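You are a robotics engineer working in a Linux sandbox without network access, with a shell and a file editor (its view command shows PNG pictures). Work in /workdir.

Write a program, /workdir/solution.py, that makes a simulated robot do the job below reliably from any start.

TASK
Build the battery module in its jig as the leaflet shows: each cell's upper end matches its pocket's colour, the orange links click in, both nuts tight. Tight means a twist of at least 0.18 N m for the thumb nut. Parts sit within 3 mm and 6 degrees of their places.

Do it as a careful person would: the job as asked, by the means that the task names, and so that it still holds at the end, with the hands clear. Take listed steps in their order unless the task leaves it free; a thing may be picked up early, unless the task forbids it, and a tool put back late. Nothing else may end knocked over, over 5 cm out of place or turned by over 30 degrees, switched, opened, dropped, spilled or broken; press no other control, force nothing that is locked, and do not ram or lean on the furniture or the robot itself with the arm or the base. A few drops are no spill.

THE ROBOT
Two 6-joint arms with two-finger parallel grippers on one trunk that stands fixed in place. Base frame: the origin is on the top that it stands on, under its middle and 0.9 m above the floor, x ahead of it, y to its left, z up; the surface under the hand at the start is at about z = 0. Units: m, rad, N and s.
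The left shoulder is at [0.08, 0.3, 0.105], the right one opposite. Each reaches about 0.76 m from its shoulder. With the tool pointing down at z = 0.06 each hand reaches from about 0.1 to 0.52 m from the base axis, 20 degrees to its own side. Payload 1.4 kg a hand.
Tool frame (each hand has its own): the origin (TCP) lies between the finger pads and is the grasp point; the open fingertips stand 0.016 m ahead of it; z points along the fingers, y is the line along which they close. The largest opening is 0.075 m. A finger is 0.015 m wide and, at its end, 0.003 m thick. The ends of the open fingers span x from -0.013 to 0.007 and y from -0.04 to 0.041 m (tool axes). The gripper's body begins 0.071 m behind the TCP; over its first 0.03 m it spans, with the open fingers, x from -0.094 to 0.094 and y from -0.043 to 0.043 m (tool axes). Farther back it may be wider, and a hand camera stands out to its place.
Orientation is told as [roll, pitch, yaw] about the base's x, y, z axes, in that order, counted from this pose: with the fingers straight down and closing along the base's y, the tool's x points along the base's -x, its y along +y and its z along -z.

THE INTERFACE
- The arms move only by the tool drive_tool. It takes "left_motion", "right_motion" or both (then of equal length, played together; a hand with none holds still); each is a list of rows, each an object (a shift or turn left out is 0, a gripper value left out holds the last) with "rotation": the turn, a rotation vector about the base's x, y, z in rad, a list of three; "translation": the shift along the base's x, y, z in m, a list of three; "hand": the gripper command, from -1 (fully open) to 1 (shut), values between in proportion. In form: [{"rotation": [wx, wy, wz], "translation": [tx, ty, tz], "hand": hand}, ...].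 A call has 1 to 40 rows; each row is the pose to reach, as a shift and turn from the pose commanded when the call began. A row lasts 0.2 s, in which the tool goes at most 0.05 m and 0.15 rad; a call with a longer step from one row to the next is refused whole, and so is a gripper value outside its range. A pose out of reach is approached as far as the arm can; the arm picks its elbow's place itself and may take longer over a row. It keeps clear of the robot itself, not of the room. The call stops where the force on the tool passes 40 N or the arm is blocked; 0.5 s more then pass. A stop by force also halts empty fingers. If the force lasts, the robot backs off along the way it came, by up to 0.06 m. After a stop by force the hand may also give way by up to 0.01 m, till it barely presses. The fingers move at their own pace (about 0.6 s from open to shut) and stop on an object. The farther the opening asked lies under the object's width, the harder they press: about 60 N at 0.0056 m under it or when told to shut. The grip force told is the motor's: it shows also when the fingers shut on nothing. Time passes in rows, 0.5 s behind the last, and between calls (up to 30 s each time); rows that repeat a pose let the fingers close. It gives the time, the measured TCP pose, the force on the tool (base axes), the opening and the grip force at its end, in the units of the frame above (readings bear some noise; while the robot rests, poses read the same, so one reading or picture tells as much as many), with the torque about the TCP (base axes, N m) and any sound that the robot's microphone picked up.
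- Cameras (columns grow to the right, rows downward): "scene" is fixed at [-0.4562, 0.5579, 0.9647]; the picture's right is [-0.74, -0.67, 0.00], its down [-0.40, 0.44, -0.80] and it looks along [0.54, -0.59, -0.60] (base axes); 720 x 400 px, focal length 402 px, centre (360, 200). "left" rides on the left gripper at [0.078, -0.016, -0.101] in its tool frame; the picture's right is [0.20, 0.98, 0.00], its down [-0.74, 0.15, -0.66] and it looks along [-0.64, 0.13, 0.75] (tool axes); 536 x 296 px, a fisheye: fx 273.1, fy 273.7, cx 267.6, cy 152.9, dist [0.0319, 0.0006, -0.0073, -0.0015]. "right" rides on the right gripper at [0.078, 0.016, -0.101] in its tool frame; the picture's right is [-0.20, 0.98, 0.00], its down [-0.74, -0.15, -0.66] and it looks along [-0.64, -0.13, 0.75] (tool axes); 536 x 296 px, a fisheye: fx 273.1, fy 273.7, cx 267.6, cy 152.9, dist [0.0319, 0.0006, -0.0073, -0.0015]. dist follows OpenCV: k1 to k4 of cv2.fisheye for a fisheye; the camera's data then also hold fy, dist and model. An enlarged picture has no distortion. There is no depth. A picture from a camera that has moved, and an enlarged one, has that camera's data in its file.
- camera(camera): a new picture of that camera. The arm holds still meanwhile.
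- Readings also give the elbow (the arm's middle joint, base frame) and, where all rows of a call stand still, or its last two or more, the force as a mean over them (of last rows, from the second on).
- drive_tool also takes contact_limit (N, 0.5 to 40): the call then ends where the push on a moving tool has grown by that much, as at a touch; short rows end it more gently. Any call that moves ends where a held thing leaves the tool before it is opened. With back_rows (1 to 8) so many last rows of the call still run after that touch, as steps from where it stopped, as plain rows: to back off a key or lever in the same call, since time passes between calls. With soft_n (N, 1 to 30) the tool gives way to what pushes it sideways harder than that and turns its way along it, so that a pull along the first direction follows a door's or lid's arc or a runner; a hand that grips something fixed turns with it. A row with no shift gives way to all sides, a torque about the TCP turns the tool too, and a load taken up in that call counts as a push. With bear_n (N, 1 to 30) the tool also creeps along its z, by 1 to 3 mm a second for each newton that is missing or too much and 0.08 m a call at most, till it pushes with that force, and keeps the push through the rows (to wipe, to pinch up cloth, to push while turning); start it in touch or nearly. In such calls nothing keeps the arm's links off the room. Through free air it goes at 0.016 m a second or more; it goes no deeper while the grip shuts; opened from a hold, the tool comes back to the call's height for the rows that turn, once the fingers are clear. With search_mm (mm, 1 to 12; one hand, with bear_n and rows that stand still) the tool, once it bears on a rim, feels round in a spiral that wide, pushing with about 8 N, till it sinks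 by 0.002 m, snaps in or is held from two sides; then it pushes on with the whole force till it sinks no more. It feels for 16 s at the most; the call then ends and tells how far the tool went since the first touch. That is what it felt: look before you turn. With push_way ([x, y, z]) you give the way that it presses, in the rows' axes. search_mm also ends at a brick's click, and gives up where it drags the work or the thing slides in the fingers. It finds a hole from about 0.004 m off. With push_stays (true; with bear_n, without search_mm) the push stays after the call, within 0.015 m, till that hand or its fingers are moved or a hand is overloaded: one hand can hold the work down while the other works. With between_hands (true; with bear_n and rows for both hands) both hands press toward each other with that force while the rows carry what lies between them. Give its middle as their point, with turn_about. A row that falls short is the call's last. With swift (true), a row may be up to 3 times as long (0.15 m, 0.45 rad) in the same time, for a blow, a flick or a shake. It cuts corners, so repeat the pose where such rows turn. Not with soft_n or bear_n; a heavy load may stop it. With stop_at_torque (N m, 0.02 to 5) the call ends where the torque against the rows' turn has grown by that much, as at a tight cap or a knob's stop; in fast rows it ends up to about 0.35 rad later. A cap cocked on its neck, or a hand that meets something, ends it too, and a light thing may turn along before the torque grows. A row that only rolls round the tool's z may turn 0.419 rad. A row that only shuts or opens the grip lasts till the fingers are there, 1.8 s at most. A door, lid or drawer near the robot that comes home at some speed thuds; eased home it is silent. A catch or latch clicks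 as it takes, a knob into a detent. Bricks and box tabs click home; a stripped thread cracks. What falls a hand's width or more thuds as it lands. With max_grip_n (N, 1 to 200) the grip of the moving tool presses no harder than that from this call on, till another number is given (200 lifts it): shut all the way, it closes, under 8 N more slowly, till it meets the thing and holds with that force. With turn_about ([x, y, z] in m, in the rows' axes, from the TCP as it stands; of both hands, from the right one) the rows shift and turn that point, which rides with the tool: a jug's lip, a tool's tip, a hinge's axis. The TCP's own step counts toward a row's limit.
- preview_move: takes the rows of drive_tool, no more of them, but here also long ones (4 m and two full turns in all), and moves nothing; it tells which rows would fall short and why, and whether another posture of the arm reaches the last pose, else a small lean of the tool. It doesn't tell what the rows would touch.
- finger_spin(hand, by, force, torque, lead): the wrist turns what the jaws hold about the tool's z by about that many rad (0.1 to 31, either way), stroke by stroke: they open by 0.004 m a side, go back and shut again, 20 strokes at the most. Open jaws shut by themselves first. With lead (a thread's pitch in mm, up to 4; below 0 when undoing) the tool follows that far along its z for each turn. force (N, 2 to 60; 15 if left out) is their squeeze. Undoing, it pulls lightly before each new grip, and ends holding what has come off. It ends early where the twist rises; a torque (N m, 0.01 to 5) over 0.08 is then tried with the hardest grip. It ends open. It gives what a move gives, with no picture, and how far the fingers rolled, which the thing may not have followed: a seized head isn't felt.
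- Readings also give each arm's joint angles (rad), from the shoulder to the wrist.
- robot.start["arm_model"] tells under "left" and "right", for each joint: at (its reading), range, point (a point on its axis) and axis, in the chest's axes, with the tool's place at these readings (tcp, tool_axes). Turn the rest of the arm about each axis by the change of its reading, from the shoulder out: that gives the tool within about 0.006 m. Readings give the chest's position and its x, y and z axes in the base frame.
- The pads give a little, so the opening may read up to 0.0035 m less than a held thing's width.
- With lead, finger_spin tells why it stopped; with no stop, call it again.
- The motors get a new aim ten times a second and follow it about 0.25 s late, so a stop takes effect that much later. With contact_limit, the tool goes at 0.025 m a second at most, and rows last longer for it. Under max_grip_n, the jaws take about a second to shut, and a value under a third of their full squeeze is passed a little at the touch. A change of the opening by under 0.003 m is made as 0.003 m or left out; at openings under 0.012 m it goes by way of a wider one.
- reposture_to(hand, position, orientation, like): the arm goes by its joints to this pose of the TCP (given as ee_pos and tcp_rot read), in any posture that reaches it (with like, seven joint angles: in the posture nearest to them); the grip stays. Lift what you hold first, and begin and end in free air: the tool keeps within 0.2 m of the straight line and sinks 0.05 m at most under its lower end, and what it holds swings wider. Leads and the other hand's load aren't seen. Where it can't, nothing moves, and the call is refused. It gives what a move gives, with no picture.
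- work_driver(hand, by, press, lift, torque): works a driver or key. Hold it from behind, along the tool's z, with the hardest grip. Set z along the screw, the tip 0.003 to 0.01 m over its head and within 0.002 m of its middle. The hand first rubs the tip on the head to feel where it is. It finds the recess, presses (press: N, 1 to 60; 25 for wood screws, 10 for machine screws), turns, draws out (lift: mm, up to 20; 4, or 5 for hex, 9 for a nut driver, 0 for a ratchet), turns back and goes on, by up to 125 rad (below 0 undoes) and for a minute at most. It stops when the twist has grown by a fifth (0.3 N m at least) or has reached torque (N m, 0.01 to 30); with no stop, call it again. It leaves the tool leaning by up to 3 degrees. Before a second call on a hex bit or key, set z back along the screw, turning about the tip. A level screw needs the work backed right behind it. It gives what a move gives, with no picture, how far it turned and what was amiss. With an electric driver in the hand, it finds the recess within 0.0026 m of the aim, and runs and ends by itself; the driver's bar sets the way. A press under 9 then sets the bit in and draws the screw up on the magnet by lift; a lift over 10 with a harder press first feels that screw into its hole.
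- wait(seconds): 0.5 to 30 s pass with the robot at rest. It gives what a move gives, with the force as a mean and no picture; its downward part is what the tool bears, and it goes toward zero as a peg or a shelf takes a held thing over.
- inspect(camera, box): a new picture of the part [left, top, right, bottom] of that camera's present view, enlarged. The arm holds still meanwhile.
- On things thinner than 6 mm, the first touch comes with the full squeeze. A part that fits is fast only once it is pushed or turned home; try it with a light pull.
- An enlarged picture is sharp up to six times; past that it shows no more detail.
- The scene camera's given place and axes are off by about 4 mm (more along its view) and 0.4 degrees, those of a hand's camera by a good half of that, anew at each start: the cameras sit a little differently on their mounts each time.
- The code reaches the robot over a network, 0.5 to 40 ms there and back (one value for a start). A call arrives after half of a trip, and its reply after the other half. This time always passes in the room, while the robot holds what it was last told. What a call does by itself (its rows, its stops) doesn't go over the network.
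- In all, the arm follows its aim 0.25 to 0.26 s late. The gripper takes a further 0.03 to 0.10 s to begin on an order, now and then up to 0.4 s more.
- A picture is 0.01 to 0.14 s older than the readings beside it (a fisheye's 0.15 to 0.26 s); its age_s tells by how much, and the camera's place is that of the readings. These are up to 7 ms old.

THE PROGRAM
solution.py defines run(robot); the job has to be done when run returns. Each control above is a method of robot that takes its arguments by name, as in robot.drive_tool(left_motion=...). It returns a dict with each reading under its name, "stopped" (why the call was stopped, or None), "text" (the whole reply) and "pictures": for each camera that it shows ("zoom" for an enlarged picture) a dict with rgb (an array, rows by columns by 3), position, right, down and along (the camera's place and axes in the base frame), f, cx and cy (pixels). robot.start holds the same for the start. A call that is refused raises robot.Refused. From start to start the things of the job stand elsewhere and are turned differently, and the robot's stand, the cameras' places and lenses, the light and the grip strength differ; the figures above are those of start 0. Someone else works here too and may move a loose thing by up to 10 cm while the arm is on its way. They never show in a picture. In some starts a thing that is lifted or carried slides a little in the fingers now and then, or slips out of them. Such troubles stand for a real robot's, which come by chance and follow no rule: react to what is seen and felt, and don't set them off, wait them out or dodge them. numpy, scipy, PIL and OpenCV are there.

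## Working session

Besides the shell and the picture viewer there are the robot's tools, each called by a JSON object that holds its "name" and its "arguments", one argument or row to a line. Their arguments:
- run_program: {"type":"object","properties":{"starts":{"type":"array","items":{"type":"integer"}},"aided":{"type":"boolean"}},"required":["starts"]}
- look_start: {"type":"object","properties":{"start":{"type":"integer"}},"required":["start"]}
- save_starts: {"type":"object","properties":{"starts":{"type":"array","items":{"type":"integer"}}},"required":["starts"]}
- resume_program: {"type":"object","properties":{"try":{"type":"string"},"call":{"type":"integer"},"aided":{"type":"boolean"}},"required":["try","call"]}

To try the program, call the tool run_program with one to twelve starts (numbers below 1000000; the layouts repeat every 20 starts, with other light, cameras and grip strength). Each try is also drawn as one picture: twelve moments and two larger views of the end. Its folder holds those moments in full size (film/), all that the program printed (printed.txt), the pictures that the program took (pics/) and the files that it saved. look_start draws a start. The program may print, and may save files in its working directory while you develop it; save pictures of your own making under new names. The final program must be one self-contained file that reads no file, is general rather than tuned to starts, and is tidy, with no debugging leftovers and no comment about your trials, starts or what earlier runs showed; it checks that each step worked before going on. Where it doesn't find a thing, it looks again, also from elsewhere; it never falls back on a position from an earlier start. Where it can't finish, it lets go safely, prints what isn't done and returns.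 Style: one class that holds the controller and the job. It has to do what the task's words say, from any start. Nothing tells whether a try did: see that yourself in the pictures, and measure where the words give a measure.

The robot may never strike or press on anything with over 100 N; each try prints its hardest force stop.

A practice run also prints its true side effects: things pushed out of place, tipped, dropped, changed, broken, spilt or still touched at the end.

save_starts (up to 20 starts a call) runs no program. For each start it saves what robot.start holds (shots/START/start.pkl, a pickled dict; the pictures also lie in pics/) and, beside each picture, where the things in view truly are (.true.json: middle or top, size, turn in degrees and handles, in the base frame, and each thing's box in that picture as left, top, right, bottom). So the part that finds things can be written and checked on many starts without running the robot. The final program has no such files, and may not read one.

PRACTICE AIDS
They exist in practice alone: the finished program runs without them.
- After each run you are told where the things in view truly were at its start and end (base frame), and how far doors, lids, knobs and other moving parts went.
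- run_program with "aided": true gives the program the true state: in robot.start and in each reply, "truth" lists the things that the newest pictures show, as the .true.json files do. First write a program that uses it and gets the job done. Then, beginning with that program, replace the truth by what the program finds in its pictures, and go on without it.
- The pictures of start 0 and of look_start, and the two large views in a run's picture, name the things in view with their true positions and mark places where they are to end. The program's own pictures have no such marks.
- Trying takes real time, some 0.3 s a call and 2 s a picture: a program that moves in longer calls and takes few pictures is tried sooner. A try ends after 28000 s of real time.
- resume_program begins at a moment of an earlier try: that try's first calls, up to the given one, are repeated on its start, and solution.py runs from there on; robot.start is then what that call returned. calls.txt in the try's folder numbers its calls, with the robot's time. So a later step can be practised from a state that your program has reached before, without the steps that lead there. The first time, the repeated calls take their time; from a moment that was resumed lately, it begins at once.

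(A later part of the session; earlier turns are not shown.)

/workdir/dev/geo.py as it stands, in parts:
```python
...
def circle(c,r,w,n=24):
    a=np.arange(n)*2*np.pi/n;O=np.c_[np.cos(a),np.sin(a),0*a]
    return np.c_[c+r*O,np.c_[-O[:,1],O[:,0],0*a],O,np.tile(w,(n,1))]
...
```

View /tmp/m.png

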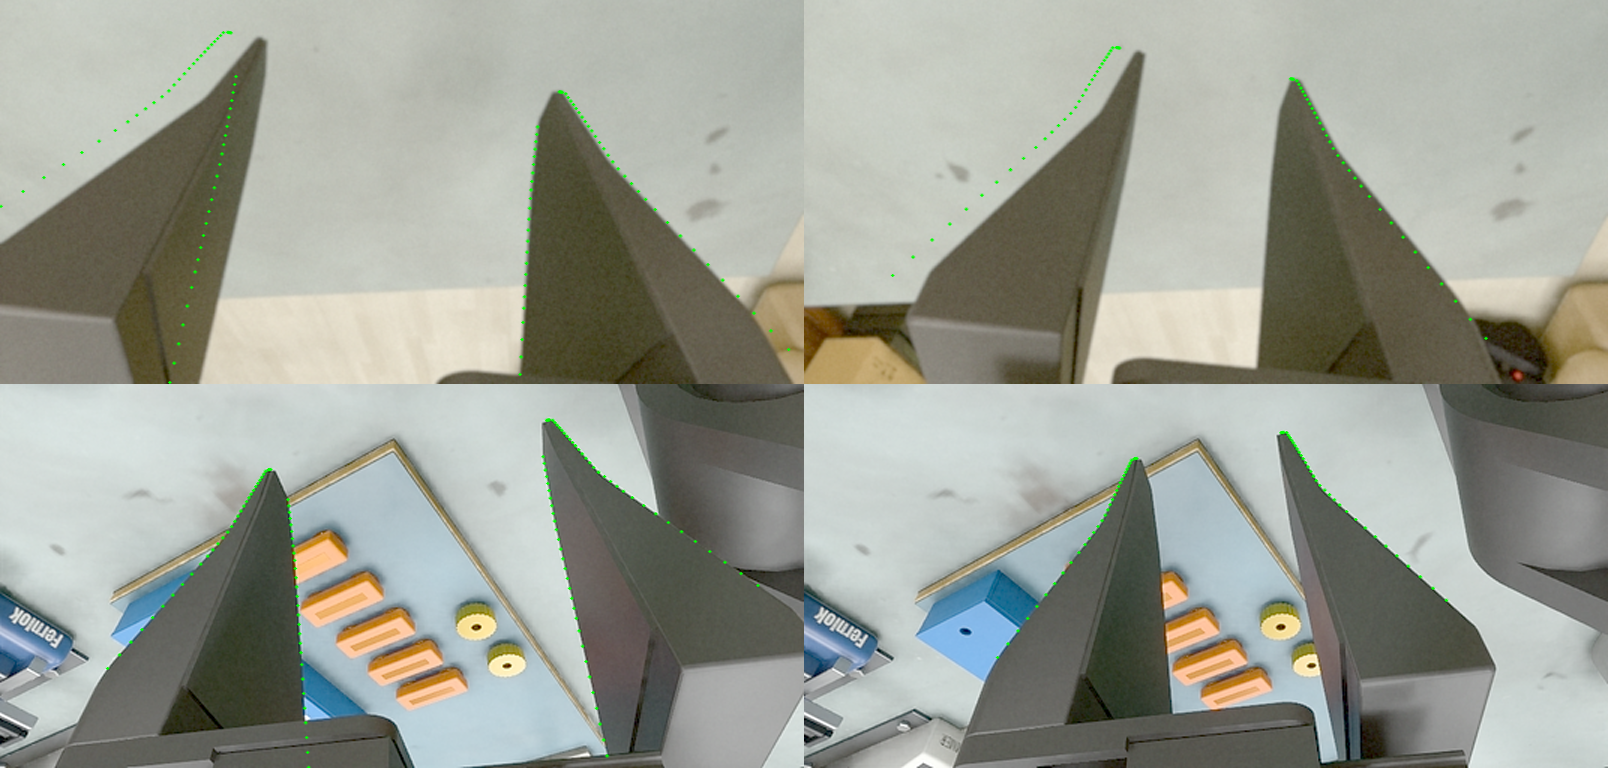

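```bash
mkdir -p /workdir/src; cd /workdir/src; cat > core.py <<'E'
"""Builds the battery module: cells, upper holder, links, protection board, lid and thumb nuts.

Lengths are in mm and angles in rad. Poses are 4 x 4 matrices. A part's frame lies in the middle of
its underside. A hand's frame lies at its TCP, with z toward the wrist and x away from its camera.
"""

from types import SimpleNamespace

import cv2
import numpy as np
from scipy.optimize import least_squares
from scipy.spatial.transform import Rotation

HANDS = ("left", "right")
JOINTS = [0, 1, 3, 4, 5, 6]
DEG = np.pi / 180

# A finger's cross-sections: height, front edge, and the inner and outer face beyond half the opening.
FINGER = np.array([[-15.5, 4.3, 0.0, 2.65], [-8.6, 10.8, 0.0, 4.0], [-0.6, 18.0, 0.1, 5.45],
                   [9.4, 27.2, 0.7, 7.1], [19.4, 36.3, 1.35, 10.7], [34.4, 49.9, 2.3, 17.1],
                   [49.4, 63.4, 3.15, 23.4], [70.0, 82.0, 3.15, 27.0]])
FINGER_BACK = -6.2
FINGER_TIP = 15.5
WIDEST = 75.0

MAT = 12.0
TRAVEL = 168.0
WIDE_BOX = [100, 0, 436, 170]

# The module, in the frame of its base. Even pockets are red, odd ones blue.
POCKETS = np.array([[(i // 5 - 0.5) * 33, (i % 5 - 2) * 28] for i in range(10)])
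STUDS = np.array([[0.0, -82.0], [0.0, 82.0]])
POCKET_FLOOR, POCKET_RIM, POST_TOP, STUD_TOP = 5.0, 19.0, 61.0, 113.0

# Weights of red, green and blue that make a colour stand out.
BRIGHT = np.array([1, 1, 1]) / 3
RED = np.array([1, -0.5, -0.5])
BLUE = np.array([-0.7, -0.3, 1])
GREEN = np.array([-0.5, 1, -0.5])
ORANGE = np.array([1, 0, -1.0])
YELLOW = np.array([0.5, 0.5, -1])

# How far a fit may leave its guess: along x, y, z and about them.
FREE = (20, 20, 20, 6 * DEG, 6 * DEG, 6 * DEG)
LYING = (10, 10, 1.0, 0.3 * DEG, 0.3 * DEG, 6 * DEG)


def pose(xyz=(0, 0, 0), yaw=0.0, roll=0.0, pitch=0.0):
    result = np.eye(4)
    result[:3, :3] = Rotation.from_euler("xyz", [roll, pitch, yaw]).as_matrix()
    result[:len(xyz), 3] = xyz
    return result


def from_twist(twist):
    result = np.eye(4)
    result[:3, :3], result[:3, 3] = cv2.Rodrigues(np.array(twist[3:], float))[0], twist[:3]
    return result


def to_twist(frame):
    return np.r_[frame[:3, 3], Rotation.from_matrix(frame[:3, :3]).as_rotvec()]


def inverse(frame):
    return np.linalg.inv(frame)


def apply(frame, points):
    return np.asarray(points, float) @ frame[:3, :3].T + frame[:3, 3]


def gap(start, end):
    """Shift and turn, along the room's axes, that lead from one pose to another."""
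    return np.r_[end[:3, 3] - start[:3, 3], Rotation.from_matrix(end[:3, :3] @ start[:3, :3].T).as_rotvec()]


def shifted(frame, change):
    """The pose after a shift and turn along the room's axes."""
    result = from_twist(np.r_[change, np.zeros(6 - len(change))])
    result[:3, :3] = result[:3, :3] @ frame[:3, :3]
    result[:3, 3] += frame[:3, 3]
    return result


def raised(frame, height):
    return shifted(frame, [0, 0, height])


def at_height(frame, z):
    return raised(frame, z - frame[2, 3])


def yaw_of(frame):
    return np.arctan2(frame[1, 0], frame[0, 0])


def lean_of(frame):
    return np.arccos(np.clip(frame[2, 2], -1, 1))


def upright(frame):
    return pose(frame[:3, 3], yaw_of(frame))


def distance(a, b):
    """Distance between two poses as seen from above."""
    return np.linalg.norm(a[:2, 3] - b[:2, 3])


# A part's look is a table of points on its edges. Each row holds the point, the edge's direction,
# the direction across it, and the colour weights under which the picture gets darker that way.

def line_edge(start, end, across, colour, count=8):
    start, end = np.array(start, float), np.array(end, float)
    along = (end - start) / np.linalg.norm(end - start)
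    points = start + (np.arange(count)[:, None] + 0.5) / count * (end - start)
    return np.c_[points, np.tile(np.r_[along, across, colour], (count, 1))]


def round_edge(xy, z, radius, colour, count=16):
    angles = np.arange(count) * 2 * np.pi / count
    out = np.c_[np.cos(angles), np.sin(angles), np.zeros(count)]
    return np.c_[np.r_[xy, z] + radius * out, np.cross([0, 0, 1], out), out, np.tile(colour, (count, 1))]


def oblong_edge(half_x, half_y, z, colour, spacing=6):
    return np.vstack([line_edge([s * half_x, -half_y, z], [s * half_x, half_y, z], [s, 0, 0], colour,
                                int(2 * half_y / spacing)) for s in (-1, 1)]
                     + [line_edge([-half_x, s * half_y, z], [half_x, s * half_y, z], [0, s, 0], colour,
                                  int(4 * half_x / spacing)) for s in (-1, 1)])


def rod_edge(xy, low, high, radius, eye, colour, count=8):
    """The two sides of an upright cylinder as seen from the eye."""
    sight = eye[:2] - xy
    turn = np.arccos(min(1, radius / np.linalg.norm(sight)))
    sides = []
    for angle in np.arctan2(sight[1], sight[0]) + np.array([-turn, turn]):
        out = np.array([np.cos(angle), np.sin(angle), 0])
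        sides.append(line_edge(np.r_[xy, low] + radius * out, np.r_[xy, high] + radius * out, out, colour, count))
    return np.vstack(sides)


def rod_points(xy, low, high, radius):
    return np.vstack([round_edge(xy, z, radius, BRIGHT, 12)[:, :3] for z in (low, high)])


def finger_look(eye):
    edges = []
    for side in (-1, 1):
        front = np.c_[FINGER[:, 1], side * (WIDEST / 2 + FINGER[:, 2]), FINGER[:, 0]]
        back = np.c_[np.full(len(FINGER), FINGER_BACK), side * (WIDEST / 2 + FINGER[:, 3]), FINGER[:, 0]]
        for i in range(6):
            edges += [line_edge(front[i], front[i + 1], [0, -side, 0], -BRIGHT, 5),
                      line_edge(back[i], back[i + 1], [0, side, 0], -BRIGHT, 5)]
        edges.append(line_edge(back[0] - [0, side * 1.4, 0], back[0] - [0, side * 0.5, 0], [0, 0, -1], -BRIGHT, 4))
    return np.vstack(edges)


def base_look(eye):
    edges = []
    for i, pocket in enumerate(POCKETS):
        colour = (RED, BLUE)[i % 2]
        edges += [round_edge(pocket, POCKET_RIM, 13.2, colour), round_edge(pocket, POCKET_RIM, 11.1, -colour)]
    edges += [rod_edge(stud, 28, 58, 9, eye, -BRIGHT) for stud in STUDS]
    return np.vstack(edges)


def project(view, points):
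    seen = apply(view.inward, points)
    return seen[..., :2] / np.maximum(seen[..., 2:], 1) * view.focal + view.centre


def on_level(view, pixels, z):
    """Where the rays through these pixels meet the level plane at height z."""
    pixels = np.asarray(pixels, float)
    rays = np.c_[(pixels - view.centre) / view.focal, np.ones(len(pixels))] @ view.camera[:3, :3].T
    eye = view.camera[:3, 3]
    return (eye + rays * ((z - eye[2]) / np.minimum(rays[:, 2:], -1e-3)))[:, :2]


def without(view, *bodies):
    """The view with the outline of each body (a cloud of points) counted as hidden."""
    hidden = view.hidden.copy()
    for points in bodies:
        outline = cv2.convexHull(np.clip(project(view, points), -9000, 9000).astype(np.int32))
        cv2.fillConvexPoly(hidden, outline, 1)
        cv2.polylines(hidden, [outline], True, 1, 5)
    return SimpleNamespace(**{**vars(view), "hidden": hidden})


def in_sight(view, pixels):
    size = np.array(view.hidden.shape[::-1])
    column, row = np.clip(np.round(pixels), 0, size - 1).astype(int).T
    return (pixels > 2).all(1) & (pixels < size - 3).all(1) & (view.hidden[row, column] == 0)


def match_edges(view, edges, placed, window):
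    """For each edge point in sight: the point, the picture's edge nearby, its normal, and if there is one."""
    edges = edges[in_sight(view, project(view, apply(placed, edges[:, :3])))]
    if len(edges) == 0:
        return edges[:, :3], np.zeros((0, 2)), np.zeros((0, 2)), np.zeros(0, bool)
    at, along, across = (project(view, apply(placed, edges[:, :3] + 0.1 * step))
                         for step in (0, edges[:, 3:6], edges[:, 6:9]))
    normal = (along - at)[:, ::-1] * [1, -1]
    normal *= (np.sign((normal * (across - at)).sum(1)) / (np.linalg.norm(normal, axis=1) + 1e-9))[:, None]
    steps = np.arange(-window - 1, window + 1.01, 0.5)
    grid = (at[:, None] + steps[:, None] * normal[:, None]).astype(np.float32)
    colours = cv2.remap(view.rgb, grid[..., 0], grid[..., 1], cv2.INTER_LINEAR, borderMode=cv2.BORDER_REPLICATE)
    level = (colours * edges[:, None, 9:]).sum(2)
    drop = level[:, :-2] - level[:, 2:]
    best = np.argmax(drop[:, 1:-1] * (1 - 0.3 * (steps[2:-2] / window) ** 2), axis=1) + 1
    before, peak, after = (drop[np.arange(len(best)), best + i] for i in (-1, 0, 1))
    offset = steps[best + 1] + np.clip((before - after) / np.minimum(before - 2 * peak + after, -1e-6) / 4, -0.5, 0.5)
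    return edges[:, :3], at + offset[:, None] * normal, normal, (peak > 4) & (peak >= before) & (peak >= after)


def fit(view, look, guess, freedom, windows=(10, 6, 3, 2)):
    """Lays a look on the picture. Gives its pose, how many edge points agree, and their share."""
    placed, prior = guess, np.diag(1 / np.square(freedom))
    for window in windows:
        edges = look(apply(inverse(placed), view.camera[:3, 3]))
        points, found, normal, good = match_edges(view, edges, placed, window)
        if good.sum() < 6:
            return SimpleNamespace(pose=guess, count=0, share=0.0)
        points, found, normal = points[good], found[good], normal[good]
        for _ in range(4):
            relative = view.inward @ placed
            seen = apply(relative, points)
            miss = ((project(view, apply(placed, points)) - found) * normal).sum(1)
            slope = np.c_[normal, -(normal * seen[:, :2]).sum(1) / seen[:, 2]] * view.focal / seen[:, 2:]
            slope = slope @ relative[:3, :3]
            jacobian = np.c_[slope, np.cross(points, slope)]
            weighted = jacobian.T / (1 + (6 * miss / window) ** 2)
            pull = weighted @ miss + prior @ to_twist(inverse(guess) @ placed)
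            placed = placed @ from_twist(-np.linalg.solve(weighted @ jacobian + prior, pull))
    count = int((np.abs(miss) < 0.8).sum())
    return SimpleNamespace(pose=placed, count=count, share=count / len(good))


def blobs(view, mask, z):
    """The outlines of a mask's patches, laid on the level plane at height z."""
    mask = (mask & (view.hidden == 0)).astype(np.uint8)
    outlines = cv2.findContours(mask, cv2.RETR_EXTERNAL, cv2.CHAIN_APPROX_NONE)[0]
    return [on_level(view, outline[:, 0], z).astype(np.float32) for outline in outlines if len(outline) > 24]


def colour_masks(view):
    red, green, blue = cv2.GaussianBlur(view.rgb, (0, 0), 0.7).transpose(2, 0, 1)
    return {"red": (red > 1.35 * green + 8) & (red > 1.3 * blue),
            "blue": (blue > 1.22 * green + 8) & (blue > 1.4 * red)}


def find_base(view):
    """The module base, told by the chequer of its pocket rims, or None."""
    masks, rims, colours = colour_masks(view), [], []
    for colour, name in enumerate(("red", "blue")):
        for outline in blobs(view, masks[name], MAT + POCKET_RIM):
            centre, radius = cv2.minEnclosingCircle(outline)
            if 10.5 < radius < 17 and cv2.contourArea(cv2.convexHull(outline)) > 0.7 * np.pi * radius ** 2:
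                rims.append(complex(*centre))
                colours.append(colour)
    rims, pattern, best = np.array(rims), POCKETS @ [1, 1j], []
    wrong_colour = 99 * (np.arange(10)[:, None] % 2 != np.array(colours))
    for a, b in np.argwhere(np.abs(np.abs(rims[:, None] - rims) - 28) < 4.5):
        for pocket in (0, 1, 2, 3, 5, 6, 7, 8):
            turn = (rims[b] - rims[a]) / 28j
            miss = np.abs((rims[a] + (pattern - pattern[pocket]) * turn)[:, None] - rims) + wrong_colour
            pairs = [(i, j) for i, j in enumerate(miss.argmin(1)) if miss[i, j] < 7]
            if len(pairs) > len(best):
                best, guess = pairs, (rims[a] - pattern[pocket] * turn, np.angle(turn))
    if len(best) < 7:
        return None
    pockets, seen = np.array(best).T
    points = np.c_[POCKETS[pockets], np.full(len(best), POCKET_RIM)]
    pixels = project(view, np.c_[rims[seen].real, rims[seen].imag, np.full(len(best), MAT + POCKET_RIM)])
    guess = pose([guess[0].real, guess[0].imag, MAT], guess[1])
    twist = least_squares(lambda x: np.r_[(project(view, apply(guess @ from_twist(x), points)) - pixels).ravel(),
                                          x / FREE], np.zeros(6), x_scale=FREE).x
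    found = fit(view, base_look, guess @ from_twist(twist), FREE, (8, 5, 3, 2))
    return found.pose if found.share > 0.55 else None
E
cat > ctl.py <<'E'


class ModuleBuilder:
    """Drives the two arms and does the job."""

    def __init__(self, robot):
        self.robot = robot
        self.readings = robot.start
        self.arms = {hand: self.new_arm(hand) for hand in HANDS}
        self.base = None

    # ---- Kinematics ----

    def new_arm(self, hand):
        start = self.robot.start
        model, picture = start["arm_model"][hand], start["pictures"][hand]
        chest = np.array(start["chest position"])
        axes = np.array(model["axis"])[JOINTS]
        tool, camera = pose(1000 * (chest + model["tcp"])), pose(1000 * np.array(picture["position"]))
        tool[:3, :3] = Rotation.from_matrix(np.array(model["tool_axes"]).T * [-1, 1, -1]).as_matrix()
        camera[:3, :3] = Rotation.from_matrix(np.c_[picture["right"], picture["down"], picture["along"]]).as_matrix()
        return SimpleNamespace(
            axes=axes / np.linalg.norm(axes, axis=1)[:, None], pivots=1000 * (chest + np.array(model["point"])[JOINTS]),
            home=np.array(model["at"])[JOINTS], limits=np.array(model["range"])[JOINTS] + [0.01, -0.01], tool=tool,
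            mount=inverse(self.read_pose(hand)) @ camera, offsets=np.zeros(6), shift=np.zeros(3),
            aim=self.read_pose(hand), sightings=[])

    def read_pose(self, hand):
        roll, pitch, yaw = self.readings[hand + "_tcp_rot"]
        return pose(1000 * np.array(self.readings[hand + "_ee_pos"]), yaw, roll, pitch)

    def read_joints(self, hand):
        return np.array(self.readings[hand + "_joint angles"])[JOINTS]

    def width(self, hand):
        return 1000 * self.readings[hand + "_width"]

    def chain(self, hand, joints):
        """The hand's pose at these joint angles, and its Jacobian."""
        arm, frame, axes, pivots = self.arms[hand], np.eye(4), [], []
        for axis, pivot, angle in zip(arm.axes, arm.pivots, joints - arm.home):
            axes.append(frame[:3, :3] @ axis)
            pivots.append(apply(frame, pivot))
            link = from_twist(np.r_[pivot, angle * axis])
            link[:3, 3] -= link[:3, :3] @ pivot
            frame = frame @ link
        frame = frame @ arm.tool
        return frame, np.c_[np.cross(axes, frame[:3, 3] - np.array(pivots)), axes].T

    def correction(self, hand, joints):
        """What turns a pose as read into the true one, in this posture."""
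        arm = self.arms[hand]
        return pose(arm.shift) @ self.chain(hand, joints + arm.offsets)[0] @ inverse(self.chain(hand, joints)[0])

    def hand_pose(self, hand):
        return self.correction(hand, self.read_joints(hand)) @ self.read_pose(hand)

    def solve(self, hand, goal, joints=None):
        """Joint readings that bring the hand to the goal, and the pose reached: at a limit it leans."""
        arm = self.arms[hand]
        joints = self.read_joints(hand) if joints is None else joints
        weights = np.array([1, 1, 1, 30, 30, 100])
        for _ in range(25):
            frame, jacobian = self.chain(hand, joints + arm.offsets)
            frame = shifted(frame, arm.shift)
            miss, jacobian = weights * gap(frame, goal), weights[:, None] * jacobian
            step = np.linalg.lstsq(jacobian, miss, rcond=None)[0]
            allowed = np.clip(joints + step, *arm.limits.T) - joints
            free = np.abs(allowed - step) < 1e-9
            allowed[free] = np.linalg.lstsq(jacobian[:, free], miss - jacobian[:, ~free] @ allowed[~free], rcond=None)[0]
            moved = np.clip(joints + allowed / max(1, np.abs(allowed).max() / 0.4), *arm.limits.T)
            if np.abs(moved - joints).max() < 2e-5:
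                break
            joints = moved
        return joints, frame

    def reaches(self, hand, goal, lean=0.5 * DEG):
        miss = gap(self.solve(hand, goal)[1], goal)
        return np.linalg.norm(miss[:3]) < 1 and np.linalg.norm(miss[3:5]) < lean and abs(miss[5]) < 0.5 * DEG + lean / 4

    # ---- Motion ----

    def drive(self, hand, changes, opening=None, **options):
        """Plays rows, each a shift and turn from the commanded pose, and keeps track of that pose."""
        arm = self.arms[hand]
        rows = [{"translation": [float(v) / 1000 for v in change[:3]], "rotation": [float(v) for v in change[3:]]}
                for change in changes]
        if opening is not None:
            rows[0]["hand"] = float(np.clip(1 - 2 * opening / WIDEST, -1, 1))
        self.readings = self.robot.drive_tool(**{hand + "_motion": rows}, **options)
        arm.aim = self.read_pose(hand) if self.readings["stopped"] else shifted(arm.aim, changes[-1])
        return not self.readings["stopped"]

    def path(self, hand, goal, stride):
        """Rows that lead the hand along a straight line to the goal."""
        arm, joints = self.arms[hand], self.read_joints(hand)
        start, end = (np.r_[frame[:3, 3], Rotation.from_matrix(frame[:3, :3]).as_euler("xyz")]
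                      for frame in (self.hand_pose(hand), goal))
        slack = gap(self.read_pose(hand), arm.aim)
        length = np.linalg.norm(end[:3] - start[:3]) + np.linalg.norm(slack[:3])
        count = int(max(length / stride, np.linalg.norm(end[3:] - start[3:]) / 0.12)) + 1
        changes = []
        for share in np.arange(1, count + 1) / count:
            x, y, z, roll, pitch, yaw = start + share * (end - start)
            joints, reached = self.solve(hand, pose([x, y, z], yaw, roll, pitch), joints)
            changes.append(gap(arm.aim, inverse(self.correction(hand, joints)) @ reached) + (1 - share) * slack)
        return changes

    def move(self, hand, goal, opening=None, stride=30, **options):
        """Moves straight to the goal and comes to rest. False if the move was stopped."""
        changes = self.path(hand, goal, stride)
        return self.drive(hand, changes + changes[-1:] * 2, opening, **options)

    def travel(self, hand, goal, opening=None):
        """Rises, and crosses over to a place above the goal."""
        if self.hand_pose(hand)[2, 3] < TRAVEL - 8:
            self.move(hand, at_height(self.hand_pose(hand), TRAVEL))
        self.move(hand, at_height(goal, TRAVEL), opening)

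    def settle(self, hand, goal, tolerance=0.6, tries=5):
        """Works off what friction leaves between the hand and the goal."""
        goal = self.solve(hand, goal)[1]
        for _ in range(tries):
            miss = gap(self.hand_pose(hand), goal)
            if max(np.linalg.norm(miss[:3]), 80 * np.linalg.norm(miss[3:])) < tolerance:
                break
            self.drive(hand, [miss] * 2)

    # ---- Vision ----

    def look(self, hand, box=WIDE_BOX):
        """A picture from the hand's camera, with the gripper's own outline counted as hidden."""
        picture = self.robot.inspect(camera=hand, box=box)["pictures"]["zoom"]
        return self.new_view(hand, picture)

    def new_view(self, hand, picture):
        frame = self.hand_pose(hand)
        camera = frame @ self.arms[hand].mount
        view = SimpleNamespace(rgb=cv2.GaussianBlur(picture["rgb"].astype(np.float32), (0, 0), 0.7),
                               focal=picture["f"], centre=np.array([picture["cx"], picture["cy"]]) - 0.5,
                               camera=camera, inward=inverse(camera), hand=frame,
                               hidden=np.zeros(picture["rgb"].shape[:2], np.uint8))
        bodies = [[(x, y, z) for x in (-8, 94) for y in (-43, 43) for z in (66, 90)]]
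        for side in (-1, 1):
            for part in (FINGER[:4], FINGER[3:]):
                bodies.append([(x, side * (self.width(hand) / 2 + y), z) for z, front, inner, outer in part
                               for x, y in ((front, inner), (FINGER_BACK, inner), (FINGER_BACK, outer))])
        return without(view, *(apply(frame, body) for body in bodies))

    def calibrate_mount(self, hand, view):
        """Finds the camera's true place on the hand from the outline of the open fingers."""
        view.hidden[:] = 0
        freedom = (4, 4, 4, 0.3 * DEG, 0.3 * DEG, 0.3 * DEG)
        best = max((fit(view, finger_look, view.hand @ pose([0, y, z]), freedom, (14, 8, 4, 2))
                    for y in (-4, 0, 4) for z in (-6, 0, 6)), key=lambda found: found.count)
        if best.share > 0.7:
            self.arms[hand].mount = inverse(best.pose) @ view.camera
        return best.share > 0.7

    def calibrate_arm(self, hand, view, base):
        """Adds a sighting of the module base and fits the joints' offsets to all of this arm's sightings."""
        arm = self.arms[hand]
        arm.sightings.append((self.read_joints(hand), self.read_pose(hand), inverse(view.hand) @ base))
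        anchored = any(other.sightings for other in self.arms.values() if other is not arm)
        anchor = self.base if anchored else base
        offsets = np.array([1.0 if anchored else 0.01, 0.7, 0.7, 2.5, 2.5, 2.5]) * DEG
        spread = np.r_[offsets, [15, 15, 8] if anchored else [0.1, 0.1, 8], [0.01, 0.01, 1e-4] if anchored else [50, 50, 1]]
        noise = np.array([1, 1, 0.7, 0.25 * DEG, 0.25 * DEG, 0.6 * DEG])

        def misses(values):
            arm.offsets, arm.shift = values[:6], values[6:9]
            placed = pose(np.r_[anchor[:2, 3] + values[9:11], MAT], yaw_of(anchor) + values[11])
            return np.concatenate([gap(self.correction(hand, joints) @ read, placed @ inverse(seen)) / noise
                                   for joints, read, seen in arm.sightings] + [values / spread])

        values = least_squares(misses, np.zeros(12), x_scale=spread).x
        self.last_misses = misses(values)
        self.base = pose(np.r_[anchor[:2, 3] + values[9:11], MAT], yaw_of(anchor) + values[11])
E
cat > /workdir/dev/off.py <<'E'
import pickle,sys,time
exec(open('/workdir/src/core.py').read());exec(open('/workdir/src/ctl.py').read())
np.set_printoptions(precision=2,suppress=True,linewidth=170)
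def load(s,run='005'):
    L,st=pickle.load(open(f'/workdir/runs/{run}_start{s}/log.pkl','rb'))
    S=pickle.load(open(f'/workdir/shots/{s}/start.pkl','rb'))
    return ModuleBuilder(SimpleNamespace(start=S)),L
def vw(b,l): b.readings=l['read'];return b.new_view(l['h'],l['pic'])
def draw(view,items=(),sc=1.,mask=False,gam=1):
    im=(255*(np.clip(view.rgb[...,::-1],0,255)/255)**gam).astype(np.uint8)
    if mask:im[view.hidden>0]=im[view.hidden>0]//2+np.uint8([60,0,60])
    im=cv2.resize(im,None,fx=sc,fy=sc,interpolation=cv2.INTER_CUBIC if sc>1 else cv2.INTER_AREA)
    for look,T in items:
        P=look(apply(inverse(T),view.camera[:3,3]))[:,:3] if callable(look) else look
        for u in project(view,apply(T,P)):
            if np.abs(u).max()<3000: cv2.circle(im,tuple(np.round(((u+.5)*sc-.5)*16).astype(int)),12,(0,255,0),-1,cv2.LINE_AA,4)
    return im
def grid(ims,cols,out='/tmp/m.png'):
    ims=list(ims)+[np.zeros_like(ims[0])]*(-len(ims)%cols);cv2.imwrite(out,np.vstack([np.hstack(ims[i:i+cols]) for i in range(0,len(ims),cols)]))
E
cd /workdir/dev; cat > t1.py <<'E'
exec(open('off.py').read())
out={}
for s in (1,2,3,4,5,6,7,9,10,12):
    b,L=load(s);t=time.time()
    for h,k in(('left',0),('right',5)):
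        m0=b.arms[h].mount.copy();ok=b.calibrate_mount(h,vw(b,L[k]));print(s,h,ok,b.arms[h].mount[:3,3]-m0[:3,3],end='; ')
    print(round(time.time()-t,1))
    for h,ks in(('left',(14,13,15,16,17) if s in(3,7) else (14,13,15,16,17,21,22,27,28,29)),('right',(35,37,38,39,41))):
        got=[]
        for k in ks:
            v=vw(b,L[k]);T=find_base(v)
            if T is not None:b.calibrate_arm(h,v,T);got.append(k)
        a=b.arms[h];r=b.last_misses[:-12].reshape(-1,6)*[1,1,.7,.25,.25,.6]
        print('  ',h,got,a.offsets/DEG,a.shift,b.base[:2,3],round(yaw_of(b.base)/DEG,1),'rms',np.sqrt((r**2).mean(0)))
    out[s]=b.arms,b.base
pickle.dump(out,open('cal.pkl','wb'))
E
python3 t1.py
```

```text
1 left True [ 1.61 -0.28  1.38]; 1 right True [-3.05 -2.11  2.16]; 0.1
   left [14, 13, 15, 16, 17, 21, 22, 28, 29] [ 0.   -0.78  0.8  -3.97  3.11  0.64] [-0.   -0.   -0.68] [274.29 127.87] 2.1 rms [3.76 2.16 3.14 0.82 3.66 0.54]
   right [] [0. 0. 0. 0. 0. 0.] [0. 0. 0.] [274.29 127.87] 2.1 rms [3.76 2.16 3.14 0.82 3.66 0.54]
2 left True [ 3.39  2.27 -1.99]; 2 right True [-1.97 -0.8   6.2 ]; 0.2
   left [14, 13, 15, 16, 17, 21, 22, 27, 28, 29] [-0.    0.26  0.07  3.47  0.89  2.05] [ 0.    0.   -2.79] [240.47 126.53] 0.0 rms [0.59 0.84 0.41 0.16 0.13 0.25]
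   right [] [0. 0. 0. 0. 0. 0.] [0. 0. 0.] [240.47 126.53] 0.0 rms [0.59 0.84 0.41 0.16 0.13 0.25]
3 left True [ 1.68  1.1  -2.83]; 3 right True [-1.65  0.01  2.56]; 0.1
   left [14, 13, 15, 16, 17] [ 0.    0.   -0.27  3.37 -0.92  1.37] [-0.   -0.   -4.39] [240.82 123.03] -0.4 rms [1.49 1.66 1.04 0.16 0.34 0.09]
   right [] [0. 0. 0. 0. 0. 0.] [0. 0. 0.] [240.82 123.03] -0.4 rms [1.49 1.66 1.04 0.16 0.34 0.09]
4 left True [ 0.49  1.14 -1.29]; 4 right True [-0.28  0.45  1.7 ]; 0.1
   left [14, 13, 15, 16, 17, 21, 22, 27, 28, 29] [-0.    0.42 -0.15  4.06  2.78  0.67] [ 0.    0.   -2.91] [240.66 129.58] 0.8 rms [1.55 1.41 0.8  0.39 0.26 0.39]
   right [] [0. 0. 0. 0. 0. 0.] [0. 0. 0.] [240.66 129.58] 0.8 rms [1.55 1.41 0.8  0.39 0.26 0.39]
5 left True [ 4.15 -1.69 -4.09]; 5 right True [-3.78 -0.3   0.83]; 0.2
   left [13, 16, 21, 22, 28] [ 0.    0.52 -0.1  -1.98 -1.33  1.39] [ 0.  -0.   1.8] [264.12 123.13] 0.0 rms [1.57 1.38 0.97 0.51 0.39 0.39]
   right [] [0. 0. 0. 0. 0. 0.] [0. 0. 0.] [264.12 123.13] 0.0 rms [1.57 1.38 0.97 0.51 0.39 0.39]
6 left True [-0.28  2.04 -2.45]; 6 right True [ 0.18 -2.26 -1.11]; 0.1
   left [14, 13, 16, 17, 21, 22, 28, 29] [ 0.   -1.89  1.53 -3.52  1.22  3.19] [-0.   -0.   -3.38] [269.24 124.26] 1.3 rms [4.62 4.25 2.78 0.96 3.27 0.74]
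   right [] [0. 0. 0. 0. 0. 0.] [0. 0. 0.] [269.24 124.26] 1.3 rms [4.62 4.25 2.78 0.96 3.27 0.74]
7 left True [ 0.52 -0.14 -2.02]; 7 right True [-1.81 -2.43  1.07]; 0.1
   left [14, 13, 15, 16, 17] [ 0.    0.16 -0.23  1.95  1.21  2.45] [-0.   -0.   -3.05] [247.78 126.86] -0.1 rms [1.19 1.32 0.61 0.16 0.24 0.04]
   right [] [0. 0. 0. 0. 0. 0.] [0. 0. 0.] [247.78 126.86] -0.1 rms [1.19 1.32 0.61 0.16 0.24 0.04]
9 left True [-1.23  0.14  0.25]; 9 right True [ 1.18 -0.25 -0.4 ]; 0.1
   left [14, 13, 15, 16, 17, 21, 22, 28, 29] [ 0.   -1.23  0.57 -1.6   2.68  1.78] [-0.    0.   -4.61] [264.31 127.31] 1.5 rms [4.43 3.45 2.94 0.93 4.12 0.84]
   right [] [0. 0. 0. 0. 0. 0.] [0. 0. 0.] [264.31 127.31] 1.5 rms [4.43 3.45 2.94 0.93 4.12 0.84]
10 left True [ 1.99 -0.53  0.19]; 10 right True [-0.57 -1.9  -1.02]; 0.1
   left [14, 13, 15, 16, 17, 21, 22, 28, 29] [ 0.   -1.3   2.8  -5.25  7.64  2.59] [-0.   -0.    2.49] [284.32 133.73] 4.5 rms [10.96  3.37  6.81  2.09  8.34  1.62]
   right [] [0. 0. 0. 0. 0. 0.] [0. 0. 0.] [284.32 133.73] 4.5 rms [10.96  3.37  6.81  2.09  8.34  1.62]
12 left True [-0.89  2.04  0.18]; 12 right True [-0.82 -0.09 -0.77]; 0.1
   left [14, 13, 15, 16, 17, 21, 22, 28, 29] [ 0.   -0.59  0.99 -1.26  4.02  0.57] [-0.   -0.   -0.78] [263.4  131.46] 1.6 rms [3.85 2.23 3.54 1.18 4.23 1.11]
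   right [] [0. 0. 0. 0. 0. 0.] [0. 0. 0.] [263.4  131.46] 1.6 rms [3.85 2.23 3.54 1.18 4.23 1.11]
```

```bash
cd /workdir/dev; cat > t2.py <<'E'
exec(open('off.py').read())
ims=[]
for s in (9,5):
    b,L=load(s);b.calibrate_mount('left',vw(b,L[0]));b.calibrate_mount('right',vw(b,L[5]))
    for k in (14,13,15,16,17,21,22,27,28,29,35,38):
        v=vw(b,L[k]);T=find_base(v)
        print(s,k,None if T is None else np.r_[T[:3,3],to_twist(T)[3:]/DEG])
        if k in(15,17,28,38):ims.append(draw(v,[] if T is None else [(base_look,T)],.85,True))
grid(ims,4)
E
python3 t2.py
```

```text
9 14 [252.44 119.35  13.44  -0.45   0.18  -0.08]
9 13 [253.38 125.    14.71   0.06   0.    -0.19]
9 15 [253.02 123.64  12.18  -0.63  -0.86   0.03]
9 16 [258.78 126.56  12.79  -0.29   0.18   0.05]
9 17 [252.07 119.56  12.53  -0.53   0.05  -0.11]
9 21 [242.9  134.07  16.07   1.25   8.87  -1.09]
9 22 [243.58 123.36  17.89  -0.79   8.18  -0.72]
9 27 None
9 28 [241.14 119.85  17.45  -0.81   8.13   0.12]
9 29 [243.88 124.34  17.32  -0.98   8.36   1.93]
9 35 None
9 38 None
5 14 None
5 13 [249.28 135.5   11.23   2.39   1.34  -1.22]
5 15 None
5 16 [258.37 139.13  11.89   2.28   1.08  -1.18]
5 17 None
5 21 [261.71 137.31  14.3    1.71   0.47  -1.74]
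5 22 [262.98 137.69  13.79   2.02  -1.54  -1.96]
5 27 None
5 28 [261.29 135.24  13.94   1.71  -0.3   -1.11]
5 29 [259.38 137.8   12.22   0.89   0.1   -0.28]
5 35 None
5 38 None
```

View /tmp/m.png

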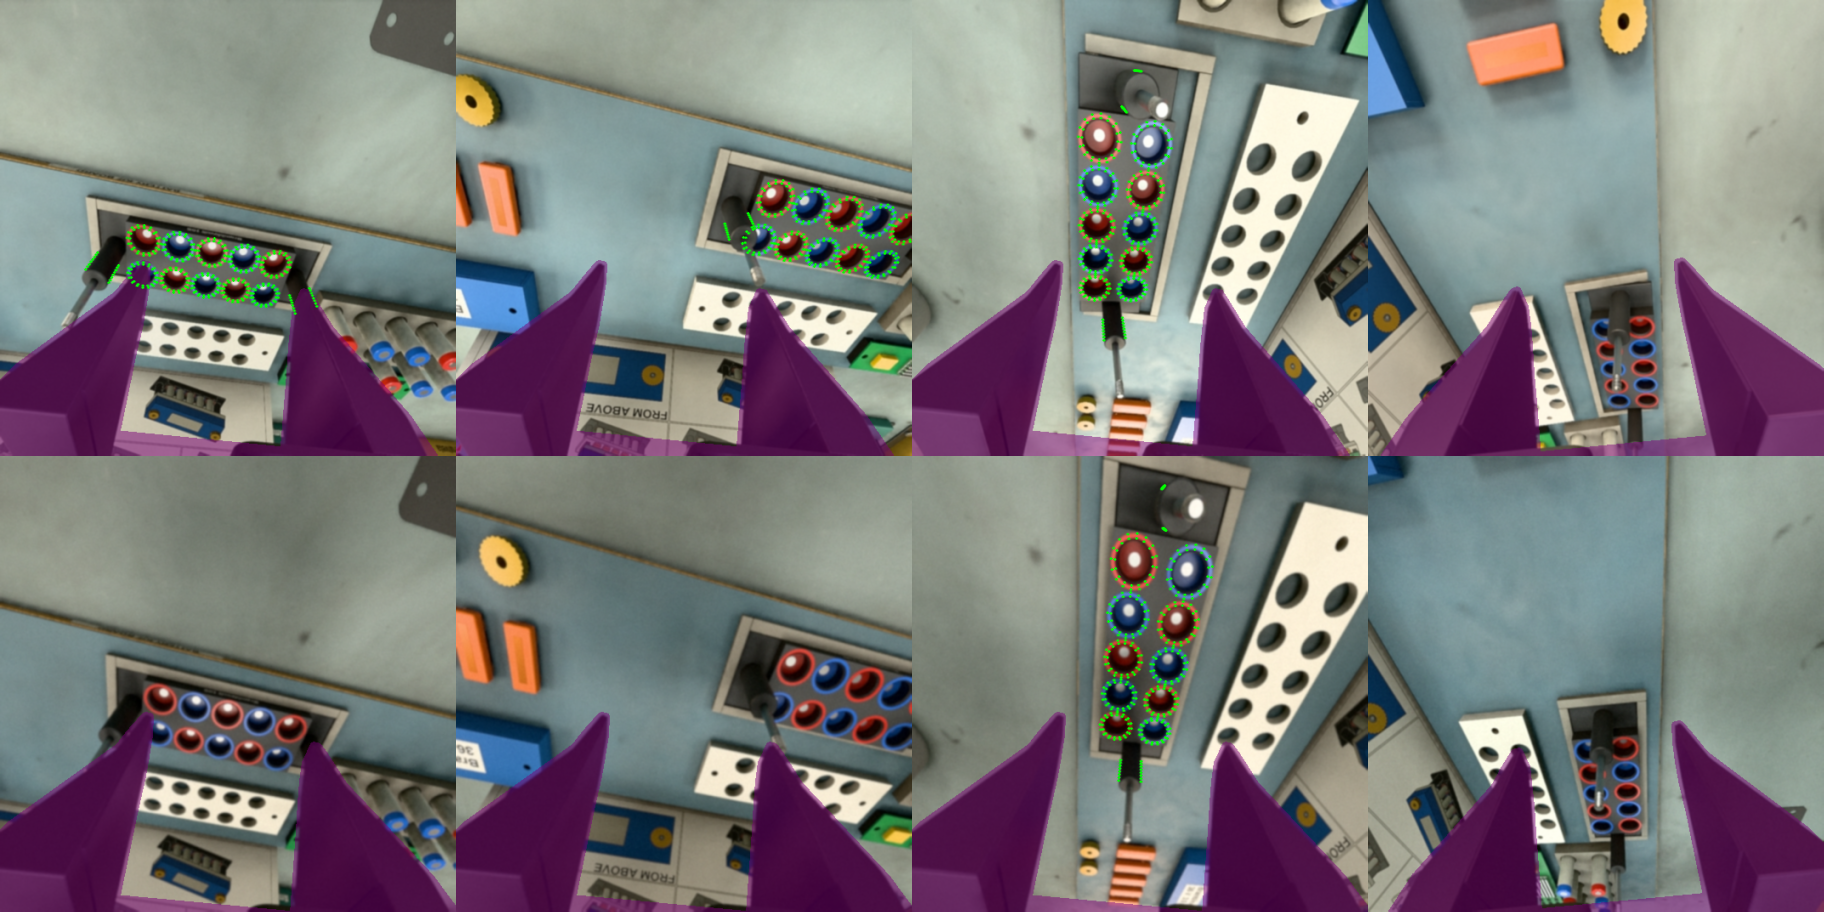

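```bash
cd /workdir/src; python3 - <<'E'
s=open('core.py').read()
a=s.index('def blobs(');b=s.index('    rims, pattern, best')
s=s[:a]+'''def patches(view, colour, z):
    """Outlines of the patches of a colour, at several thresholds, laid on the level plane at height z."""
    total = view.rgb.sum(2)
    if colour is BRIGHT:
        strength, thresholds = total / np.median(total[view.hidden == 0]), (1.9, 1.65, 1.45, 1.3, 1.15)
    else:
        strength, thresholds = view.rgb @ colour.astype(np.float32) / (total + 30), (0.26, 0.19, 0.14, 0.1, 0.065, 0.04)
    for threshold in thresholds:
        mask = ((strength > threshold) & (view.hidden == 0)).astype(np.uint8)
        for outline in cv2.findContours(mask, cv2.RETR_LIST, cv2.CHAIN_APPROX_NONE)[0]:
            if cv2.contourArea(outline, oriented=True) < -40:
                yield on_level(view, outline[:, 0], z).astype(np.float32)


def round_patches(view, colour, z, smallest, largest):
    """The middles of the round patches of a colour whose radius lies in this range."""
    middles = []
    for outline in patches(view, colour, z):
        middle, radius = cv2.minEnclosingCircle(outline)
        if (smallest < radius < largest and cv2.contourArea(cv2.convexHull(outline)) > 0.65 * np.pi * radius ** 2
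                and all(np.hypot(*np.subtract(middle, other)) > radius for other in middles)):
            middles.append(middle)
    return middles


def find_base(view):
    """The module base, told by the chequer of its pocket rims, or None."""
    red, blue = (round_patches(view, colour, MAT + POCKET_RIM, 10.5, 17) for colour in (RED, BLUE))
    rims, colours = [complex(*middle) for middle in red + blue], [0] * len(red) + [1] * len(blue)
'''+s[b:]
s=s.replace("np.abs(miss) < 0.8","np.abs(miss) < 1.2")
open('core.py','w').write(s)
E
cd ../dev; python3 t2.py; sed -i 's/if s in(3,7) else/if s not in(2,4,5) else/' t1.py;  python3 t1.py | grep -v True
```

```text
9 14 [252.52 119.35  13.27  -0.43   0.07  -0.06]
9 13 [253.36 124.99  14.69   0.02   0.05  -0.2 ]
9 15 [253.05 123.64  12.24  -0.43  -0.91   0.17]
9 16 [258.8  126.56  12.74  -0.27   0.15   0.05]
9 17 [252.11 119.63  12.42  -0.53   0.06  -0.1 ]
9 21 [242.9  134.07  16.08   1.26   8.86  -1.09]
9 22 [243.72 123.43  17.64  -0.55   7.82  -0.66]
9 27 None
9 28 [241.12 119.93  17.32  -0.61   8.07   0.09]
9 29 [243.9  124.31  17.28  -1.02   8.37   1.94]
9 35 None
9 38 None
5 14 [257.46 134.47  11.57   2.12   0.78  -1.03]
5 13 [249.29 135.36  10.91   2.13   1.37  -1.22]
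5 15 [258.67 137.1   10.83   1.82  -1.18  -1.25]
5 16 [258.41 139.22  11.98   2.59   1.05  -1.15]
5 17 [262.01 134.61  17.2    1.18  -0.48  -1.25]
5 21 [261.79 137.34  14.32   1.72   0.32  -1.76]
5 22 [262.28 137.55  14.28   1.46   0.36  -2.02]
5 27 None
5 28 [261.63 135.49  13.45   2.4   -1.15  -1.06]
5 29 [259.69 137.87  11.81   1.3   -0.4   -0.09]
5 35 None
5 38 None
   left [14, 13, 15, 16, 17] [ 0.    0.05 -0.48 -1.35  0.85 -1.17] [-0.   -0.   -1.35] [263.22 127.31] 0.6 rms [0.85 1.76 0.91 0.42 0.63 0.15]
   right [] [0. 0. 0. 0. 0. 0.] [0. 0. 0.] [263.22 127.31] 0.6 rms [0.85 1.76 0.91 0.42 0.63 0.15]
   left [14, 13, 15, 16, 17, 21, 22, 27, 28, 29] [-0.    0.23  0.12  3.49  0.86  2.02] [ 0.    0.   -2.87] [240.15 126.67] 0.0 rms [0.57 0.81 0.33 0.19 0.13 0.24]
   right [38] [ 0.42  0.07  0.1   1.09  2.07 -0.84] [-10.19   1.38  -0.49] [240.15 126.67] 0.0 rms [0.05 0.01 0.   0.02 0.02 0.06]
   left [14, 13, 15, 16, 17] [ 0.   -0.04 -0.28  3.4  -0.92  1.42] [-0.   -0.   -4.58] [240.75 123.06] -0.3 rms [1.5  1.69 1.04 0.15 0.34 0.09]
   right [] [0. 0. 0. 0. 0. 0.] [0. 0. 0.] [240.75 123.06] -0.3 rms [1.5  1.69 1.04 0.15 0.34 0.09]
   left [14, 13, 15, 16, 17, 21, 22, 27, 28, 29] [-0.    0.55 -0.16  3.94  2.82  0.72] [ 0.    0.   -2.21] [241.24 129.26] 0.8 rms [1.58 1.41 0.85 0.38 0.3  0.39]
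   right [38] [ 0.32  0.28  0.23  1.98  1.83 -0.75] [-5.26  4.62 -2.29] [241.24 129.26] 0.8 rms [0.02 0.02 0.02 0.03 0.01 0.05]
   left [14, 13, 15, 16, 17, 21, 22, 28, 29] [-0.    1.2  -0.79 -1.72 -1.38  1.01] [0.   0.   2.39] [264.96 121.33] -0.1 rms [1.96 1.8  1.34 0.51 0.65 0.56]
   right [37] [ 0.57 -0.21 -0.18 -2.46  1.92 -3.44] [-3.19 -2.31 -0.59] [264.96 121.33] -0.1 rms [0.01 0.01 0.   0.01 0.04 0.2 ]
   left [14, 13, 15, 16, 17] [ 0.   -1.03 -0.08 -0.03 -1.1   1.84] [-0.   -0.   -5.33] [254.29 123.41] -0.0 rms [2.78 1.96 0.55 0.39 0.41 0.12]
   right [] [0. 0. 0. 0. 0. 0.] [0. 0. 0.] [254.29 123.41] -0.0 rms [2.78 1.96 0.55 0.39 0.41 0.12]
   left [14, 13, 15] [ -0.   -40.79 -20.41  63.85   0.2   30.45] [   0.    -0.  -142.6] [  1.06 311.49] -31.4 rms [19.56 17.62  6.28  0.58  0.61 84.83]
   right [38] [ 2.73  0.97  0.28 -0.47 -1.77 52.89] [-304.4   234.11   -6.63] [  1.06 311.49] -31.4 rms [1.35 1.04 0.05 0.21 0.22 2.54]
   left [14, 13, 15, 16, 17] [ 0.   -0.36 -0.49  1.19  0.23  0.12] [-0.   -0.   -5.16] [251.39 126.25] 0.1 rms [2.6  2.43 1.16 0.26 0.35 0.08]
   right [] [0. 0. 0. 0. 0. 0.] [0. 0. 0.] [251.39 126.25] 0.1 rms [2.6  2.43 1.16 0.26 0.35 0.08]
   left [14, 13, 15, 16, 17] [ 0.   -0.08 -0.14  1.01  2.03 -0.97] [-0.   -0.   -2.08] [254.14 131.19] 0.6 rms [1.05 0.89 0.52 0.14 0.38 0.06]
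   right [] [0. 0. 0. 0. 0. 0.] [0. 0. 0.] [254.14 131.19] 0.6 rms [1.05 0.89 0.52 0.14 0.38 0.06]
   left [14, 13, 15, 16, 17] [ 0.    0.3  -0.21  1.44  1.13 -0.38] [-0.   -0.   -1.19] [250.39 128.38] 0.1 rms [0.75 1.09 0.67 0.16 0.23 0.09]
   right [37, 38] [ 0.24 -0.68  0.12 -2.12  7.25  0.57] [-33.12  -1.13 -12.41] [250.39 128.38] 0.1 rms [1.47 0.3  1.95 1.54 0.48 0.18]
```

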